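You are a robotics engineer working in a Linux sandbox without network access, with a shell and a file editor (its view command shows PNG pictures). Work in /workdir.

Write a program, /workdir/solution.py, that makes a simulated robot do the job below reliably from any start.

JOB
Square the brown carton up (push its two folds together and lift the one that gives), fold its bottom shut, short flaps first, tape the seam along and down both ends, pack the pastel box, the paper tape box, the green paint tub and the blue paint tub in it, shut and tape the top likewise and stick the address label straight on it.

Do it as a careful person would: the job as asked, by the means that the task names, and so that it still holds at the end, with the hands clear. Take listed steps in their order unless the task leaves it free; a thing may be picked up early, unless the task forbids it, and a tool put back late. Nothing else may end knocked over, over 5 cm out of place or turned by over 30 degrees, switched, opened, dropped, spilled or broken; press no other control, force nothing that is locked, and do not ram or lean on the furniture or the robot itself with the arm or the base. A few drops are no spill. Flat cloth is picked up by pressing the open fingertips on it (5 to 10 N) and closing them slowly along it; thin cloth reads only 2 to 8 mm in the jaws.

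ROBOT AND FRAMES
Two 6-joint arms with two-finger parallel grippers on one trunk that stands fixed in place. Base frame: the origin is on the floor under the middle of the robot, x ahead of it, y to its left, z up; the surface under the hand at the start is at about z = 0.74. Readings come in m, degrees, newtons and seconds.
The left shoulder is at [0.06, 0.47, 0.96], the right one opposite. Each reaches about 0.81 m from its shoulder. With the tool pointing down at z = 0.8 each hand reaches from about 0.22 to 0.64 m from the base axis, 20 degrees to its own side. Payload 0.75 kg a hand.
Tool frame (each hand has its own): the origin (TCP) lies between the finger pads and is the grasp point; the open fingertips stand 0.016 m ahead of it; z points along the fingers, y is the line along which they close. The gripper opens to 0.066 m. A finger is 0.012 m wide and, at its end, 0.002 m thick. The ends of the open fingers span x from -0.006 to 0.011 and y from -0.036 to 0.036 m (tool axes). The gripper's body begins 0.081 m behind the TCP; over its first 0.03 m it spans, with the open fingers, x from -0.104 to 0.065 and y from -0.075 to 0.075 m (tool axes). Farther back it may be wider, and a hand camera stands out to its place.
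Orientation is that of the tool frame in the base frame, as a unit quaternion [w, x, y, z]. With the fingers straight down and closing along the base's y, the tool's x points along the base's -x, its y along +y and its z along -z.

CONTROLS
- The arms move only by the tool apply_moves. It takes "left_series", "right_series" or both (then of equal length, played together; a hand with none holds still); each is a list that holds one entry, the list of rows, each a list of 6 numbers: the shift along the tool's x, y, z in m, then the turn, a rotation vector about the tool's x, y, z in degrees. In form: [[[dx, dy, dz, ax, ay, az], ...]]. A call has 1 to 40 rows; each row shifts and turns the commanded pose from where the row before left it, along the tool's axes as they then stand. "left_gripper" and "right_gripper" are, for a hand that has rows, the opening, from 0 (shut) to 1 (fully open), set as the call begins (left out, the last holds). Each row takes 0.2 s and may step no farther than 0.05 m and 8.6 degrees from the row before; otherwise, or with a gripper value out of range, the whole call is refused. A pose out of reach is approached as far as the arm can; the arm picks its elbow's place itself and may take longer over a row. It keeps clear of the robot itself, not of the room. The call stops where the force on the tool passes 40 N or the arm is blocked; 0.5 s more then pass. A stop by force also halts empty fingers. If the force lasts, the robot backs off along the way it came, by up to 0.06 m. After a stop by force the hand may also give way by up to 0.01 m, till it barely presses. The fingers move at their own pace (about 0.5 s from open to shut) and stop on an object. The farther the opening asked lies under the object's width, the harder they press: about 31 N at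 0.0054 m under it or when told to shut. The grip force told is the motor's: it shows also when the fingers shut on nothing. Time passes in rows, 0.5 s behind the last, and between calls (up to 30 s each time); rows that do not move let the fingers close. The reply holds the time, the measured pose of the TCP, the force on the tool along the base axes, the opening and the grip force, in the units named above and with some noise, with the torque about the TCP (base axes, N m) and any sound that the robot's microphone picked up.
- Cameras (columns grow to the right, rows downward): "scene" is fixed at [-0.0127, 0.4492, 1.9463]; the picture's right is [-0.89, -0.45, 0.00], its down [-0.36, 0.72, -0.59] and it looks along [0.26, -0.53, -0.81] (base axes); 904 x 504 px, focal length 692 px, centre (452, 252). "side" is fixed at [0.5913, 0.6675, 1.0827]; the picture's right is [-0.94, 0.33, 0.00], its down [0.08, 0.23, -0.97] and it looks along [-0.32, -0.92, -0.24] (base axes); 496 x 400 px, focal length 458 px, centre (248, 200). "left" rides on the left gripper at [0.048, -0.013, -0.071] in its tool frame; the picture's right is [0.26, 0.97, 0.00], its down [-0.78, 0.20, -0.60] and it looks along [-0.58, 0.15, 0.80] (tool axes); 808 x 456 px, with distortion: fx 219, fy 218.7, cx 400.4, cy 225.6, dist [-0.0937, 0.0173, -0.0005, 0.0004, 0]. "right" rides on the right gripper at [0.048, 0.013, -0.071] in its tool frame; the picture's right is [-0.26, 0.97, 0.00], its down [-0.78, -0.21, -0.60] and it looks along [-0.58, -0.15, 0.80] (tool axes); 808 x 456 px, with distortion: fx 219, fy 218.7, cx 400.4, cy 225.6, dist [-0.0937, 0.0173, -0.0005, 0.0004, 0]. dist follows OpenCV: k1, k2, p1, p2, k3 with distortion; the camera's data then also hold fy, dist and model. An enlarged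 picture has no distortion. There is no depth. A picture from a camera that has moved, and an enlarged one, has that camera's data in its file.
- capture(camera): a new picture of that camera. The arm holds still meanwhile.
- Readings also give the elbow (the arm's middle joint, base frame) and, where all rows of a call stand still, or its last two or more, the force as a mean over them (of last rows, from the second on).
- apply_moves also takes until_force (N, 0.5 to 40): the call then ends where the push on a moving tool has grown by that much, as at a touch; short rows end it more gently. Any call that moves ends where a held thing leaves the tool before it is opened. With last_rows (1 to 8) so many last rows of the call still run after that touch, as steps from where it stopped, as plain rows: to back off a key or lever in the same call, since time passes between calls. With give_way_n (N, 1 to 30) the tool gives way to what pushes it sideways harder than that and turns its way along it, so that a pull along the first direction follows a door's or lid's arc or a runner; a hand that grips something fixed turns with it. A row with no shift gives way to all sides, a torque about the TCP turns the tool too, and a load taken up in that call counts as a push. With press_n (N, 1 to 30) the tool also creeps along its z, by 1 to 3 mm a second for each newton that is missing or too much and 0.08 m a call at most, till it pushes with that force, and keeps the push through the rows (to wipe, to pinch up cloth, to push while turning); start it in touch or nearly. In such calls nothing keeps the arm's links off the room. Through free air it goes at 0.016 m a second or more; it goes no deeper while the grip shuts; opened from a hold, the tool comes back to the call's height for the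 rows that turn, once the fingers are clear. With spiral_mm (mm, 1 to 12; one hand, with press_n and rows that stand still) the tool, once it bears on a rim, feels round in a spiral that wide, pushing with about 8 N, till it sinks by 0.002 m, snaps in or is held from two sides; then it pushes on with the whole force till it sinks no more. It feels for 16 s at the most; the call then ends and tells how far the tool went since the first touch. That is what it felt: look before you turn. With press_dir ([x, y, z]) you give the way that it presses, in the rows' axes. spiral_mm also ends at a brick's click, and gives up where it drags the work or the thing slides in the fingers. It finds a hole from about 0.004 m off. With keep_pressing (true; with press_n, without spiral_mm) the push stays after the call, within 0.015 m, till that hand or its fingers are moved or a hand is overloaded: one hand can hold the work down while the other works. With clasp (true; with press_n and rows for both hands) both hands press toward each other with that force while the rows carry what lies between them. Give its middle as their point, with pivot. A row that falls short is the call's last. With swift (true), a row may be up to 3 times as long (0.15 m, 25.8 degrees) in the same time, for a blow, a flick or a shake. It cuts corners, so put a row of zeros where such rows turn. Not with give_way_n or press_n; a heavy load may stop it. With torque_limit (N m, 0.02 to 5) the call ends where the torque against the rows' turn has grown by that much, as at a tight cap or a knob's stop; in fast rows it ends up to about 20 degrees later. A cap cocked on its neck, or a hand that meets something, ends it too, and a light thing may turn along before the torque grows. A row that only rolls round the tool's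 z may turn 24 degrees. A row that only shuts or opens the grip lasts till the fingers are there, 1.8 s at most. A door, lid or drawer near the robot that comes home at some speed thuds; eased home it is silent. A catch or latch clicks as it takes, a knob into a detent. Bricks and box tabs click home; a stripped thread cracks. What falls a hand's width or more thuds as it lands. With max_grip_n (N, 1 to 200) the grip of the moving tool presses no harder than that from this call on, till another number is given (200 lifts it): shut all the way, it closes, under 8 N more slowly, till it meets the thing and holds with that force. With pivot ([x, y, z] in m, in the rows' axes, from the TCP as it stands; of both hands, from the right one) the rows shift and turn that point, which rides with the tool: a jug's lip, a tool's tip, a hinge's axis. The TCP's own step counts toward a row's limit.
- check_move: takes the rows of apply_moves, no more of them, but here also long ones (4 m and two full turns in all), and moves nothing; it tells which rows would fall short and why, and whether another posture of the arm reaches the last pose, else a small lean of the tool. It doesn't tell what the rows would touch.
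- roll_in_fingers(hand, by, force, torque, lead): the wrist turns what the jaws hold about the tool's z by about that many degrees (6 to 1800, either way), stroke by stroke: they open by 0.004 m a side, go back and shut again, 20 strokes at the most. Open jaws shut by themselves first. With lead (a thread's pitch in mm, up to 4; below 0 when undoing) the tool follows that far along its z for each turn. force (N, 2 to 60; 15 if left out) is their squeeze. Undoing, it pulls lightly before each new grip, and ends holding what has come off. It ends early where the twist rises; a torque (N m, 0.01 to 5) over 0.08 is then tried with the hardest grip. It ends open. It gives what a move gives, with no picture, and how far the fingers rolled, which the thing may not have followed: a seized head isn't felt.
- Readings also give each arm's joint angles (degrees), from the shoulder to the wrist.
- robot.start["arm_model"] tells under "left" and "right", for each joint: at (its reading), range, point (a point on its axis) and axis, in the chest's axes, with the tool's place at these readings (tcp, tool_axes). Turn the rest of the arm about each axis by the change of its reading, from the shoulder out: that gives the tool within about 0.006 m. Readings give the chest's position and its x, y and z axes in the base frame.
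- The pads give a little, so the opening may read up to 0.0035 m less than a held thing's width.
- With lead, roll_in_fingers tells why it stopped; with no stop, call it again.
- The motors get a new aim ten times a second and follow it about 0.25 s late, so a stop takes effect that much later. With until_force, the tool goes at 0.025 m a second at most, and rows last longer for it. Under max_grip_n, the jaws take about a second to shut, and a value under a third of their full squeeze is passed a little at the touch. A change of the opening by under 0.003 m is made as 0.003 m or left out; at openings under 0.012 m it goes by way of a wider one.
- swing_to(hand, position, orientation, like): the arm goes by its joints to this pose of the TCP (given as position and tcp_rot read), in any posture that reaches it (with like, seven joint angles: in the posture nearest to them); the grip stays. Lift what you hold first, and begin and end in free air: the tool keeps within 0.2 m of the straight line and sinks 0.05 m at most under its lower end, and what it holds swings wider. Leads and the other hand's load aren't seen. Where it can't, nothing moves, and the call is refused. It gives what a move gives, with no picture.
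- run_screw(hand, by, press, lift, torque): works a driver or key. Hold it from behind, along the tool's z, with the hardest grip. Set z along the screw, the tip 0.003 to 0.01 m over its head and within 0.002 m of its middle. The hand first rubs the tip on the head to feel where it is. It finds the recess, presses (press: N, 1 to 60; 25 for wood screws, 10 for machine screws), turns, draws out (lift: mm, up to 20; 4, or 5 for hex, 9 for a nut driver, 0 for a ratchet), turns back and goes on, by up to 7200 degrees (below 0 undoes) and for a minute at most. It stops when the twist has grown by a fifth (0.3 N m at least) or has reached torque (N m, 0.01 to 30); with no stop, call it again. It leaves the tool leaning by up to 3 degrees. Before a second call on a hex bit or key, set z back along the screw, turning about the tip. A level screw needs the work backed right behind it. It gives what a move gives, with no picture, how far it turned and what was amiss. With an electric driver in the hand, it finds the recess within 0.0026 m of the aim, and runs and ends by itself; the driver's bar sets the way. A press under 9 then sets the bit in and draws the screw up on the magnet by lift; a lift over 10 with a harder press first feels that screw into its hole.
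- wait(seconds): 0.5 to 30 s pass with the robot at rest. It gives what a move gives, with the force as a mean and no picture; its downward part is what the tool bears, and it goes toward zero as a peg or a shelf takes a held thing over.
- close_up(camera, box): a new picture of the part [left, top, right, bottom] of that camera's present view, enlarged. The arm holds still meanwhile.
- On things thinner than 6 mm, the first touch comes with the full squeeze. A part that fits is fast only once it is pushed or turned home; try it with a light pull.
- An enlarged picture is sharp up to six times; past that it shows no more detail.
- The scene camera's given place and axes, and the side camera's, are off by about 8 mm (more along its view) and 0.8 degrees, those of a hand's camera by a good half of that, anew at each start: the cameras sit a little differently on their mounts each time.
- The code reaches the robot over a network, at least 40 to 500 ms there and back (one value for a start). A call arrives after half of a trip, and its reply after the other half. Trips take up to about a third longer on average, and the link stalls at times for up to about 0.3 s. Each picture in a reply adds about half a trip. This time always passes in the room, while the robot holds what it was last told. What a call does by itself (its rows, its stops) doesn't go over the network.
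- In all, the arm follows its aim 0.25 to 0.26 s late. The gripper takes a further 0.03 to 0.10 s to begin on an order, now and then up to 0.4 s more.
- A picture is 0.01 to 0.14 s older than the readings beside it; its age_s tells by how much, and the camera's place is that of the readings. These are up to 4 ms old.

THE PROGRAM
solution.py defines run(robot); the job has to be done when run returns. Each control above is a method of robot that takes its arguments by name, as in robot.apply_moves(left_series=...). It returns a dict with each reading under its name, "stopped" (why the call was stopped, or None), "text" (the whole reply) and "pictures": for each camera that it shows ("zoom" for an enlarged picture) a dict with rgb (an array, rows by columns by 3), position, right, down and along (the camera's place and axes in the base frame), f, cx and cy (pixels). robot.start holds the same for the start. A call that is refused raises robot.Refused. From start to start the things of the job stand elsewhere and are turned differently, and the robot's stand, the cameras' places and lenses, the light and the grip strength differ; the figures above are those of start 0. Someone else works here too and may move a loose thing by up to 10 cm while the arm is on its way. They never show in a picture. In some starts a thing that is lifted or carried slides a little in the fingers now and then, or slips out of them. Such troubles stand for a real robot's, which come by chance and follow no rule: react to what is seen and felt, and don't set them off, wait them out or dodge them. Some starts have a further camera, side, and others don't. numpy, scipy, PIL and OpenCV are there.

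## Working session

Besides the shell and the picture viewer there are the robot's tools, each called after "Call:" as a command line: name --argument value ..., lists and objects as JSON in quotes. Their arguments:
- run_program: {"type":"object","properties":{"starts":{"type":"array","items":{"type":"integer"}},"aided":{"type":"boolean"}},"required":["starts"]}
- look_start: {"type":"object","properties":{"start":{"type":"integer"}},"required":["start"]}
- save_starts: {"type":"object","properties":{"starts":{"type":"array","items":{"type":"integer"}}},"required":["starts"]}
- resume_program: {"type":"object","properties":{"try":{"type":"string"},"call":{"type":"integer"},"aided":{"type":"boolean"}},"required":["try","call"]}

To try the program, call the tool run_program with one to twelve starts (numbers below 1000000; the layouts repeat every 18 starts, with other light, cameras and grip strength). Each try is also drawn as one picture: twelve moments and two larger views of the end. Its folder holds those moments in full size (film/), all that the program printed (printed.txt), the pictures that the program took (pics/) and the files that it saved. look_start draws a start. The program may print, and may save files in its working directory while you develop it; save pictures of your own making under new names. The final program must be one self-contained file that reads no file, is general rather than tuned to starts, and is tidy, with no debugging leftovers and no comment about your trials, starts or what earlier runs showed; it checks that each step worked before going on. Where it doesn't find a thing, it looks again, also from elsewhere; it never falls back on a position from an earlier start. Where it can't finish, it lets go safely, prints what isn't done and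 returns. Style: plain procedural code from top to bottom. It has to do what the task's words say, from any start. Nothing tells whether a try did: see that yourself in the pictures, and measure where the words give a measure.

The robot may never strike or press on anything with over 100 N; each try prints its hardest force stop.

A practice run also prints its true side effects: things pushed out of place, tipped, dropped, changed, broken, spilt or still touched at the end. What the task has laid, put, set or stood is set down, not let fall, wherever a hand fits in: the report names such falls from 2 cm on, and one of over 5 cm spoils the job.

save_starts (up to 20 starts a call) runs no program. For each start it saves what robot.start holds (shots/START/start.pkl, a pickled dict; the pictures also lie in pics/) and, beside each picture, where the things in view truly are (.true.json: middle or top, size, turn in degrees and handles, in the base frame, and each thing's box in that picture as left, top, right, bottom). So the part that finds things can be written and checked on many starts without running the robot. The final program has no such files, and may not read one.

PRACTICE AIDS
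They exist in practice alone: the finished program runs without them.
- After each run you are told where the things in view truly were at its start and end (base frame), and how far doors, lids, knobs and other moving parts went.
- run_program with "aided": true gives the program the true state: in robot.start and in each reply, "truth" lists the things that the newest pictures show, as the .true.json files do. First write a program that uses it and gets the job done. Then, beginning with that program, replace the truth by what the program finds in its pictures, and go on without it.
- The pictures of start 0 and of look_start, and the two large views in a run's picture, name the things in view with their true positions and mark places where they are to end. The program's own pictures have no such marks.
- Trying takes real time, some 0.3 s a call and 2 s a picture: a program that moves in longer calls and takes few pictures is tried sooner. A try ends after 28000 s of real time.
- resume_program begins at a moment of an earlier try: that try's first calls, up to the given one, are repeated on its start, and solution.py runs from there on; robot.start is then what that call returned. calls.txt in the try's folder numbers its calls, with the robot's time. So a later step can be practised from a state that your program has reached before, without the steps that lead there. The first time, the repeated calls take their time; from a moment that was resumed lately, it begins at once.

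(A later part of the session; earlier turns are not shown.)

```bash
cd /workdir; ls; ls src dev; wc -l src/*.py dev/*.py; ls runs | tail -12
```

```text
dev
pics
runs
shots
solution.py
src
start0
dev:
b.py
c1.py
cal.py
cal2.pkl
cal2.py
cal3.py
cal4.py
cal5.py
calfit.py
camerr.py
data.py
dbg.py
design.py
e1.py
e10.py
e11.py
e12.py
e13.py
e14.py
e15.py
e16.py
e17.py
e18.py
e19.py
e2.py
e20.py
e21.py
e22.py
e23.py
e24.py
e25.py
e26.py
e27.py
e28.py
e3.py
e4.py
e5.py
e6.py
e7.py
e8.py
e9.py
f1.py
f2.py
f3.py
f4.py
g1.py
g1b.py
g2.py
g3.py
g4.py
g5.py
h1.py
h2.py
kin.py
kin1.py
last.sh
lay.py
lay2.py
lib0.py
m.py
mk.py
plan1.py
plan2.py
t1.py
t2.py
t3.py
tools.py
vis0.py
z.sh

src:
a_motion.py
b_vision.py
   298 src/a_motion.py
   235 src/b_vision.py
    11 dev/b.py
    31 dev/c1.py
    32 dev/cal.py
    27 dev/cal2.py
    29 dev/cal3.py
    19 dev/cal4.py
    11 dev/cal5.py
    27 dev/calfit.py
    24 dev/camerr.py
    15 dev/data.py
    59 dev/dbg.py
    63 dev/design.py
    19 dev/e1.py
    14 dev/e10.py
    26 dev/e11.py
    34 dev/e12.py
    26 dev/e13.py
    25 dev/e14.py
    20 dev/e15.py
    15 dev/e16.py
    38 dev/e17.py
    23 dev/e18.py
    25 dev/e19.py
    29 dev/e2.py
    16 dev/e20.py
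    20 dev/e21.py
    30 dev/e22.py
    23 dev/e23.py
    23 dev/e24.py
    16 dev/e25.py
    18 dev/e26.py
    20 dev/e27.py
    25 dev/e28.py
    24 dev/e3.py
    17 dev/e4.py
    27 dev/e5.py
    34 dev/e6.py
    33 dev/e7.py
    18 dev/e8.py
    26 dev/e9.py
    39 dev/f1.py
    49 dev/f2.py
    29 dev/f3.py
    22 dev/f4.py
    49 dev/g1.py
    58 dev/g1b.py
    21 dev/g2.py
    46 dev/g3.py
    52 dev/g4.py
    44 dev/g5.py
    13 dev/h1.py
    20 dev/h2.py
     3 dev/kin.py
     6 dev/kin1.py
    21 dev/lay.py
    12 dev/lay2.py
   264 dev/lib0.py
    21 dev/m.py
    11 dev/mk.py
    35 dev/plan1.py
    24 dev/plan2.py
    11 dev/t1.py
    16 dev/t2.py
    29 dev/t3.py
    22 dev/tools.py
    57 dev/vis0.py
  2519 total
065_start7
066_start7
067_start7
068_start7
069_start7
070_start7
071_start0
071_start1
071_start2
071_start3
071_start5
071_start8
```

```bash
cd /workdir; cat src/a_motion.py
```

```text
import numpy as np
import cv2
from scipy.ndimage import map_coordinates
from scipy.optimize import least_squares
from scipy.spatial.transform import Rotation

HANDS = ('left', 'right')
X, Y, Z = np.eye(3)
TABLE = 0.74
OPEN = 0.066
TIP = np.array([0.002, 0.0, 0.016])
LIMITS = np.array([[-175, 175], [-104, 70], [2, 178], [-175, 175], [-105, 126], [-175, 175]], float)
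GIVE = np.array([0.57, 0.22, 0.22, 0.9, 0.9, 0.0])
WRIST_TO_TOOL = np.array([[0, 0, 1], [0, 1, 0], [-1, 0, 0.0]])
S = {}


class Failed(Exception):
    """A step could not be done."""


# ---------------------------------------------------------------- geometry

def V(*a):
    return np.array(a, float)


def cs(deg):
    return np.cos(np.radians(deg)), np.sin(np.radians(deg))


def wrap(deg, period=360):
    return (deg + period / 2) % period - period / 2


def rot(axis, deg):
    c, s = cs(deg)
    x, y, z = axis
    return c * np.eye(3) + s * np.array([[0, -z, y], [z, 0, -x], [-y, x, 0]]) + (1 - c) * np.outer(axis, axis)


def turn_of(R):
    return np.degrees(Rotation.from_matrix(R).as_rotvec())


def turned(vector):
    return Rotation.from_rotvec(np.radians(vector)).as_matrix()


def heading(d):
    return np.degrees(np.arctan2(d[1], d[0]))


def axes(yaw):
    c, s = cs(yaw)
    return V(c, s, 0), V(-s, c, 0)


def aim(yaw=0, pitch=0, roll=0):
    """Tool axes: the fingers rise by pitch from straight down toward yaw, then roll about themselves."""
    return rot(Z, yaw) @ rot(Y, -pitch) @ np.diag([-1.0, 1, -1]) @ rot(Z, roll)


def put(point, R, part=TIP):
    """The tool pose that brings a part of the hand (tool axes) to a point."""
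    return point - R @ part, R


# -------------------------------------------------------------- kinematics

def shoulder(h):
    return V(0.06, 0.47 if h == 'left' else -0.47, 0.96)


def chain(h, q):
    """Elbow, wrist, TCP and tool axes at these joint angles."""
    s = -1 if h == 'left' else 1
    R = rot(Z, s * q[0]) @ rot(Y, q[1])
    elbow = shoulder(h) + R @ V(0.06, 0, 0.3)
    R = R @ rot(Y, q[2] - 90)
    wrist = elbow + 0.3 * R[:, 0]
    R = R @ rot(X, s * q[3]) @ rot(Y, q[4]) @ rot(X, s * q[5])
    return elbow, wrist, wrist + 0.2 * R[:, 0], R @ WRIST_TO_TOOL


def fk(h, q):
    return chain(h, q)[2:]


def ik(h, p, R, bend=1):
    """Joint angles for a pose, the wrist bent down (1) or up (-1); None where the arm can't take it."""
    s = -1 if h == 'left' else 1
    w = p - 0.2 * R[:, 2] - shoulder(h)
    a, b, d = np.hypot(0.06, 0.3), 0.3, np.linalg.norm(w)
    if not 0.05 < d < a + b - 0.003:
        return None
    rise = np.degrees(np.arcsin(w[2] / d) + np.arccos((a * a + d * d - b * b) / (2 * a * d)))
    q2 = np.degrees(np.arctan2(0.3, 0.06)) - rise
    q3 = 270 - np.degrees(np.arccos((a * a + b * b - d * d) / (2 * a * b))) - rise - q2
    M = (rot(Z, heading(w)) @ rot(Y, q2 + q3 - 90)).T @ R @ WRIST_TO_TOOL.T
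    q4 = np.degrees(np.arctan2(bend * M[1, 0], -bend * M[2, 0]))
    q6 = np.degrees(np.arctan2(bend * M[0, 1], bend * M[0, 2]))
    q = V(s * heading(w), q2, q3, s * q4, bend * np.degrees(np.arccos(np.clip(M[0, 0], -1, 1))), s * q6)
    read = q - S['offset', h]
    return q if (read > LIMITS[:, 0] + 1).all() and (read < LIMITS[:, 1] - 1).all() else None


def play(h, q):
    """Middle and half width of the band in which sag and friction let each joint rest off its command."""
    elbow, wrist, tcp, R = chain(h, q)
    s = -1 if h == 'left' else 1
    out, side = axes(heading(wrist - shoulder(h)))
    parts = [(0.75, (elbow + wrist) / 2), (0.75, wrist + 0.085 * R[:, 2])]
    g3 = 9.81 * sum(m * (p - elbow) @ out for m, p in parts)
    g2 = 9.81 * sum(m * (p - shoulder(h)) @ out for m, p in parts + [(0.4, elbow)])
    forearm = (wrist - elbow) / 0.3
    hinges = [(s * Z, shoulder(h)), (side, shoulder(h)), (side, elbow), (s * forearm, wrist),
              (rot(forearm, s * q[3]) @ side, wrist), (s * R[:, 2], wrist)]
    force = -S['push', h] - 9.81 * S['load', h] * Z
    torque = np.array([axis @ np.cross(tcp - p, force) for axis, p in hinges])
    middle = V(0, 0.13 + 0.19 * g2, 0.175 * g3 - 0.07, 0, 0, 0) + GIVE * torque
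    half = V(0.18, 0.58 + 0.08 * abs(g2 + torque[1]), 0.23 + 0.075 * abs(g3 + torque[2]), 0.2, 0.25, 0.2)
    return middle + S['trim', h], half


# ------------------------------------------------------------------ motion

def take(reply):
    """Keep the readings of a reply, with the joints' offsets put right."""
    for h in HANDS:
        if h + '_position' in reply:
            q = np.delete(np.array(reply[h + '_joint angles'], float), 2)
            p, R = fk(h, q + S['offset', h])
            S['read', h] = q
            S['at', h] = p + reply[h + '_position'] - fk(h, q)[0], R
            S['gap', h] = reply[h + '_finger_gap']
            S['force', h] = np.array(reply.get(h + '_mean force', reply[h + '_wrist_force']))
    for line in reply.get('text', '').split('\n'):
        if line.startswith('heard:'):
            S['heard'] += line[6:].replace(',', ' ').split()
    return reply


def call(name, **args):
    return take(getattr(S['robot'], name)(**args))


def wait(seconds):
    while seconds > 0:
        call('wait', seconds=float(np.clip(seconds, 0.5, 30)))
        seconds -= 30


def joints(h):
    return S['read', h] + S['offset', h]


def goal(h):
    return fk(h, S['goal', h])


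def swing_joints(h, q):
    """An absolute move by the joints; it also makes the controller's command known again."""
    order = q - S['offset', h] - play(h, q)[0]
    p, R = fk(h, order)
    x, y, z, w = Rotation.from_matrix(R).as_quat()
    reply = call('swing_to', hand=h, position=p.tolist(), orientation=[w, x, y, z], like=np.insert(order, 2, 0).tolist())
    S['goal', h], S['order', h] = q, order
    if reply['stopped']:
        S['goal', h], S['order', h] = joints(h), S['read', h]
    return reply


def relax(*hands):
    """Command the hands to where they are."""
    for h in hands:
        swing_joints(h, joints(h))


def send(orders, grip={}, **options):
    """Play lists of commanded joint angles, equally long, for one hand or both."""
    poses = {h: [fk(h, q) for q in [S['order', h]] + o] for h, o in orders.items()}
    rows = {h: [] for h in orders}
    for k in range(len(next(iter(orders.values())))):
        steps = {h: (p[k], p[k + 1][0] - p[k][0], turn_of(p[k][1].T @ p[k + 1][1])) for h, p in poses.items()}
        n = int(max(max(np.linalg.norm(d) / 0.049, np.linalg.norm(t) / 8.5) for _, d, t in steps.values())) + 1
        for h, ((_, R), d, t) in steps.items():
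            rows[h] += [np.r_[(R @ turned(t * i / n)).T @ d / n, t / n].tolist() for i in range(n)]
    count = len(next(iter(rows.values())))
    size = -(-count // -(-count // 40))
    for first in range(0, count, size):
        args = {h + '_series': [r[first:first + size]] for h, r in rows.items()}
        args.update({h + '_gripper': float(np.clip(g / OPEN, 0, 1)) for h, g in grip.items()})
        reply = call('apply_moves', **args, **options)
        if not reply['stopped'] and 'out of reach' in reply['text']:
            reply['stopped'] = 'out of reach'
        if reply['stopped']:
            wait(0.5)
            relax(*(HANDS if 'now the measured one' in reply['text'] else orders))
            return reply['stopped']
    for h, o in orders.items():
        S['order', h] = o[-1]
    return None


def drive(paths, grip={}, hold=0, **options):
    """Follow lists of true joint angles, taking up the friction on the way and letting go of it at the end."""
    orders = {}
    for h, path in paths.items():
        last, side, orders[h] = S['goal', h], np.zeros(6), []
        for q in path:
            middle, half = play(h, q)
            side = np.where(np.abs(q - last) > 0.01, np.sign(q - last), side)
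            orders[h].append(q - S['offset', h] - middle + side * half)
            last = q
        orders[h] += [orders[h][-1]] * 2 + [last - S['offset', h] - middle] * (1 + hold)
        S['goal', h] = last
    return send(orders, grip, **options)


def move(ways, step=0.03, turn=6, **options):
    """Take one hand or both along straight lines through poses (point, axes); None keeps either."""
    ways = {h: w if isinstance(w, list) else [w] for h, w in ways.items()}
    paths = {h: [] for h in ways}
    now = {h: goal(h) for h in ways}
    for k in range(max(map(len, ways.values()))):
        legs = {}
        for h, way in ways.items():
            p, R = way[min(k, len(way) - 1)]
            p, R = now[h][0] if p is None else p, now[h][1] if R is None else R
            legs[h] = now[h], p - now[h][0], turn_of(now[h][1].T @ R)
            now[h] = p, R
        n = int(max(max(np.linalg.norm(d) / step, np.linalg.norm(t) / turn) for _, d, t in legs.values()) - 1e-6) + 1
        for h, ((p, R), d, t) in legs.items():
            for i in range(1, n + 1):
                q = ik(h, p + d * i / n, R @ turned(t * i / n), np.sign(S['goal', h][4]))
                if q is None or np.abs(q - (paths[h] or [S['goal', h]])[-1]).max() > 60:
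                    raise Failed('the %s arm has no way to %s' % (h, np.round(p + d, 3)))
                paths[h].append(q)
    return drive(paths, **options)


def go(h, *way, grip=None, **options):
    return move({h: list(way) or [(None, None)]}, grip={} if grip is None else {h: grip}, **options)


def shift(h, d, **options):
    return go(h, (goal(h)[0] + d, None), **options)


def lag(h):
    """How far the hand is from where it was sent."""
    return S['at', h][0] - goal(h)[0]


def settle(*hands, within=0.0015):
    """In free air, correct what the friction model has missed."""
    for _ in range(4):
        off = [h for h in hands if np.linalg.norm(lag(h)) > within]
        if not off:
            return
        paths = {h: [S['goal', h]] for h in off}
        for h in off:
            S['trim', h] = np.clip(S['trim', h] + 0.5 * (joints(h) - S['goal', h]), -1.5, 1.5)
            S['goal', h] = joints(h)
        drive(paths)


def swing(h, pose, bend=1, grip=None):
    """Go to a pose with the hand turning as the joints take it there, and along a straight line if the arm can."""
    q, start = ik(h, *pose, bend), S['goal', h]
    if q is None:
        raise Failed('the %s arm cannot reach %s' % (h, np.round(pose[0], 3)))
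    if q[4] * start[4] <= 0:
        stopped = swing_joints(h, q)['stopped']
        return stopped or (None if grip is None else go(h, grip=grip))
    here = goal(h)[0]
    n = int(max(np.linalg.norm(pose[0] - here) / 0.035, np.abs(q - start).max() / 7)) + 1
    path = [start]
    for t in np.arange(1, n + 1) / n:
        plain = start + (q - start) * t
        p, R = fk(h, plain)
        for share in (1, 0.75, 0.5, 0.25, 0):
            step = ik(h, p + share * (here + (pose[0] - here) * t - p), R, bend)
            if step is not None and np.abs(step - path[-1]).max() < 25:
                break
        path.append(plain if step is None else step)
    return drive({h: path[1:]}, {} if grip is None else {h: grip})


def begin(robot):
    S.clear()
    S.update(robot=robot, heard=[])
    for h in HANDS:
        S['offset', h], S['trim', h] = np.zeros((2, 6))
        S['load', h], S['push', h] = 0.0, np.zeros(3)
    take(robot.start)
    relax(*HANDS)
```

```bash
cd /workdir; cat src/b_vision.py
```

```text
# ------------------------------------------------------------------ seeing

FINGER = [(0.017, (-0.007, 0.012), (-0.001, 0.004)), (-0.03, (-0.022, 0.016), (0, 0.028)), (-0.065, (-0.05, 0.01), (0, 0.04))]


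def prepare(name, raw):
    """A picture without its distortion, with the readings that place its camera."""
    rgb = raw['rgb']
    K = np.array([[raw['f'], 0, raw['cx']], [0, raw.get('fy', raw['f']), raw['cy']], [0, 0, 1]])
    if 'dist' in raw:
        plain = K + np.array([[0, 0, 44], [0, 0, 24], [0, 0, 0]])
        size = rgb.shape[1] + 88, rgb.shape[0] + 48
        maps = cv2.initUndistortRectifyMap(K, np.array(raw['dist'], float), None, plain, size, cv2.CV_32FC1)
        rgb, K = cv2.remap(rgb, *maps, cv2.INTER_CUBIC), plain
    pic = dict(name=name, rgb=cv2.GaussianBlur(rgb.astype(np.float32), (0, 0), 0.6), K=K, q=S.get(('read', name)),
               told=(np.array(raw['position']), np.c_[raw['right'], raw['down'], raw['along']]))
    place(pic)
    free = np.uint8(rgb.max(2) > 0)
    if name in HANDS:
        p, R = fk(name, joints(name))
        for s in (-1, 1):
            finger = [V(x, s * (S['gap', name] / 2 + y), z) for z, xs, ys in FINGER for x in xs for y in ys]
            paint(free, project(pic, np.array(finger) @ R.T + p), 0)
    pic['free'] = cv2.erode(free, np.ones((5, 5))).astype(np.float32)
    return pic


def place(pic):
    """Put the camera where the calibration says that it truly is."""
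    name, (eye, M) = pic['name'], pic['told']
    mount = S.get(('mount', name), np.zeros(6))
    p, R, p1, R1 = 0, np.eye(3), 0, np.eye(3)
    if name in HANDS:
        (p, R), (p1, R1) = fk(name, pic['q']), fk(name, pic['q'] + S['offset', name])
    pic['eye'] = p1 + R1 @ (R.T @ (eye - p) + mount[3:] / 1000)
    pic['lens'] = pic['K'] @ (R1 @ turned(mount[:3]) @ R.T @ M).T
    return pic


def picture(name):
    return prepare(name, call('capture', camera=name)['pictures'][name])


def project(pic, points):
    w = (points - pic['eye']) @ pic['lens'].T
    return w[..., :2] / np.maximum(w[..., 2:], 0.005)


def paint(image, corners, value):
    cv2.fillConvexPoly(image, np.int32(cv2.convexHull(np.float32(np.clip(corners, -20000, 20000))) * 8), value, shift=3)


def sample(image, uv, order=1):
    return map_coordinates(image, [uv[..., 1], uv[..., 0]], order=order, cval=np.nan)


def grid(low, high, z, cell):
    x, y = np.meshgrid(np.arange(low[0], high[0], cell), np.arange(low[1], high[1], cell))
    return np.dstack([x, y, np.full_like(x, z)])


def balance(pics):
    """Take the colour cast of a camera from the grey table."""
    points = grid((0.25, -0.5), (0.6, 0.2), TABLE, 0.005)
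    rgb = np.vstack([np.stack([sample(p['rgb'][..., k], project(p, points)).ravel() for k in range(3)], 1) for p in pics])
    rgb = rgb[(rgb.min(1) > 70) & (rgb.max(1) < 250)]
    tint = np.log(rgb / rgb.mean(1, keepdims=True))
    middle = np.zeros(3)
    for width in (0.3, 0.2, 0.12, 0.08):
        middle = np.median(tint[np.abs(tint - middle).max(1) < width], 0)
    S['white', pics[0]['name']] = np.exp(middle).astype(np.float32)


def shade(pic, kind):
    """How much each pixel has of a colour, from 0 to 1."""
    if kind not in pic:
        white = S['white', pic['name']]
        r, g, b = np.minimum(pic['rgb'] / white, 250 / white.max()).transpose(2, 0, 1)
        total = r + g + b + 40
        pic[kind] = np.clip({
            'tan': lambda: (r - b) / total / 0.2,
            'green': lambda: (g - np.maximum(r, b)) / total / 0.15,
            'blue': lambda: (b - np.maximum(r, g - 0.3 * (b - r))) / total / 0.1,
            'pink': lambda: (np.minimum(r, b + 0.3 * (r - b)) - g - 0.3 * np.maximum(g - b, 0)) / total / 0.1,
            'light': lambda: (total - 40) / 765,
        }[kind](), 0, 1)
    return pic[kind]


def solid(corner, a, b, c, step=0.01):
    """Points along the edges of a block, and the edges' directions."""
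    points, ways = [], []
    for d, e, f in ((a, b, c), (b, c, a), (c, a, b)):
        size = np.linalg.norm(d)
        n = int(size / step + 0.37)
        line = corner + np.outer(np.arange(n) + 0.5, d) / max(n, 1)
        points += [line, line + e, line + f, line + e + f]
        ways.append(np.tile(d / size, (4 * n, 1)))
    return np.vstack(points), np.vstack(ways), corner + np.array(list(np.ndindex(2, 2, 2))) @ np.array([a, b, c])


def carton(shear, low=(0, 0), high=(0, 0)):
    """Walls and flaps about the carton's middle, x along the seam. Flaps: (short, long) angles, 90 is shut."""
    e = V(*cs(shear), 0)
    folds = [-0.1 * X - 0.07 * e, 0.1 * X - 0.07 * e, 0.1 * X + 0.07 * e, -0.1 * X + 0.07 * e]
    parts = []
    for k in range(4):
        a, side = folds[k], folds[(k + 1) % 4] - folds[k]
        size = 0.14 if k % 2 else 0.2
        out, half = np.cross(side / size, Z), 0.047 if k % 2 else 0.0505
        parts.append(solid(a - half * Z, side, 2 * half * Z, 0.0036 * out))
        for s, angles in ((-1, low), (1, high)):
            co, si = cs(angles[1 - k % 2])
            face = co * out + s * si * Z
            parts.append(solid(a + 0.0025 * side / size + s * half * Z + 0.0018 * (out - face), side * (1 - 0.005 / size),
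                               0.0703 * (s * co * Z - si * out), 0.0036 * face))
    return parts


def posed(parts, p, R):
    return [(points @ R.T + p, ways @ R.T, corners @ R.T + p) for points, ways, corners in parts]


def edges(pic, parts, kind, reach):
    """Which points of a model make its outline, the picture's edge nearest to each, and the way across that edge."""
    points, ways = [np.vstack([part[k] for part in parts]) for k in (0, 1)]
    cover = np.zeros(pic['rgb'].shape[:2], np.uint8)
    for part in parts:
        paint(cover, project(pic, part[2]), 1)
    cover = cover.astype(np.float32)
    uv = project(pic, points)
    out = (project(pic, points + 0.001 * ways) - uv)[:, ::-1] * V(1, -1)
    out /= np.linalg.norm(out, axis=1, keepdims=True) + 1e-9
    out[sample(cover, uv + 2 * out) > sample(cover, uv - 2 * out)] *= -1
    free = (sample(cover, uv + 1.5 * out) < 0.5) & (sample(cover, uv + 5 * out) < 0.5) & (sample(cover, uv - 2 * out) > 0.5)
    which = np.flatnonzero(free & (sample(pic['free'], uv) > 0.5) & ((points - pic['eye']) @ pic['lens'][2] > 0.02))
    uv, out = uv[which], out[which]
    steps = np.arange(-reach - 3, reach + 3.1, 0.5)
    line = uv[:, None] + steps[:, None] * out[:, None]
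    colour, light = sample(shade(pic, kind), line), sample(shade(pic, 'light'), line)
    n = len(steps) - 12
    fall = np.nan_to_num(sum(colour[:, k:k + n] - colour[:, k + 7:k + 7 + n] for k in range(6)) / 6)
    fall *= (light[:, 12:] > 0.55 * light[:, :-12]) & (light[:, 12:] > 0.2)
    best = np.clip((fall * (1 - 0.3 * np.abs(steps[6:-6]) / reach)).argmax(1), 1, n - 2)
    a, b, c = [fall[np.arange(len(uv)), best + k] for k in (-1, 0, 1)]
    off = steps[best + 6] + 0.5 * np.clip((a - c) / (2 * (a - 2 * b + c) - 1e-9), -0.5, 0.5)
    found = b > 0.25
    return which[found], (uv + off[:, None] * out)[found], out[found], len(which)


def fit(pics, model, x, spread, kind, reaches):
    """Fit the outline of model(x) to the pictures; gives x and the share of the outline that agrees."""
    first, spread = np.array(x, float), np.array(spread, float)

    def misses(z, seen, prior=True):
        parts = model(first + z * spread)
        points = np.vstack([part[0] for part in parts])
        return np.concatenate([((project(pic, points[which]) - at) * out).sum(1)
                               for pic, (which, at, out, _) in zip(pics, seen)] + [z] * prior)

    z = np.zeros(len(first))
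    for reach in reaches:
        parts = model(first + z * spread)
        seen = [edges(pic, parts, kind, reach) for pic in pics]
        z = least_squares(misses, z, args=(seen,), loss='cauchy', f_scale=max(0.7, reach / 5), max_nfev=8).x
    return first + z * spread, np.sum(np.abs(misses(z, seen, False)) < 1.5) / max(40, sum(s[3] for s in seen))


def from_above(pics, kind, points):
    """A colour over a level grid, as the mean of the pictures that show each cell."""
    total, weight = 0, 0.3
    for pic in pics:
        uv = np.float32(project(pic, points))
        free = cv2.remap(pic['free'], uv, None, cv2.INTER_LINEAR)
        total = total + free * cv2.remap(shade(pic, kind), uv, None, cv2.INTER_LINEAR)
        weight = weight + free
    return total / weight


def match(pics, pattern, size, z, low, high, yaws, cell):
    """Where, and how turned, a pattern fits best. pattern(x, y) gives each colour's weights about its middle."""
    points = grid(V(*low) - size, V(*high) + size, z, cell)
    n = int(size / cell)
    x, y = np.meshgrid(*[np.arange(-n, n + 1) * cell] * 2)
    maps = {kind: from_above(pics, kind, points) for kind in pattern(x, y)}
    best = -np.inf, None
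    for yaw in yaws:
        co, si = cs(yaw)
        score = sum(cv2.matchTemplate(maps[kind], np.float32(w), cv2.TM_CCORR) for kind, w in pattern(co * x + si * y, co * y - si * x).items())
        i, j = np.unravel_index(score.argmax(), score.shape)
        if score[i, j] > best[0]:
            best = score[i, j], V(*points[i + n, j + n, :2], yaw)
    return best


def within(distance, rim):
    """Weights for a mean inside a shape less the mean over a rim round it; distance is below zero inside."""
    inside, outside = distance < 0, (distance >= 0) & (distance < rim)
    return inside / inside.sum() - outside / outside.sum()


def oblong(x, y, length, width):
    return np.maximum(np.abs(x) - length / 2, np.abs(y) - width / 2)


def lying(x, y, yaw, shear, parts=None):
    """The carton lying on a long wall whose middle is at x, y."""
    u, v = axes(yaw)
    co, si = cs(shear)
    return posed(parts or carton(shear), V(x, y, TABLE + 0.0036) + 0.07 * (co * u + si * Z), np.c_[u, Z, -v])


def spot_flat(pics):
    """The rough place of the flat carton, as for lying."""
    score, (x, y, yaw) = match(pics, lambda x, y: {'tan': within(oblong(x, y, 0.34, 0.24), 0.04)}, 0.27, TABLE + 0.008,
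                               (0.2, -0.48), (0.6, 0.0), range(-135, -44, 5), 0.006)
    return score, V(*(V(x, y, 0) - 0.07 * axes(yaw)[0])[:2], yaw)


def calibrate(pics):
    """Find the joints' offsets and the cameras' mounts from many views of the flat carton, and its place too."""
    for name in HANDS + ('scene',):
        balance([pic for pic in pics if pic['name'] == name])
    flat = carton(2)

    def model(x):
        S['offset', 'left'], S['mount', 'left'], S['offset', 'right'], S['mount', 'right'], S['mount', 'scene'] = x[3:].reshape(5, 6)
        for pic in pics:
            place(pic)
        return lying(*x[:3], 2, flat)

    spread = [0.05, 0.05, 10] + ([3] * 6 + [0.4] * 3 + [5] * 3) * 2 + [0.8] * 3 + [10] * 3
    x, share = fit(pics, model, np.r_[spot_flat(pics)[1], np.zeros(30)], spread, 'tan', (40, 30, 20, 12, 7, 4, 3))
    model(x)
    return x[:3], share
```

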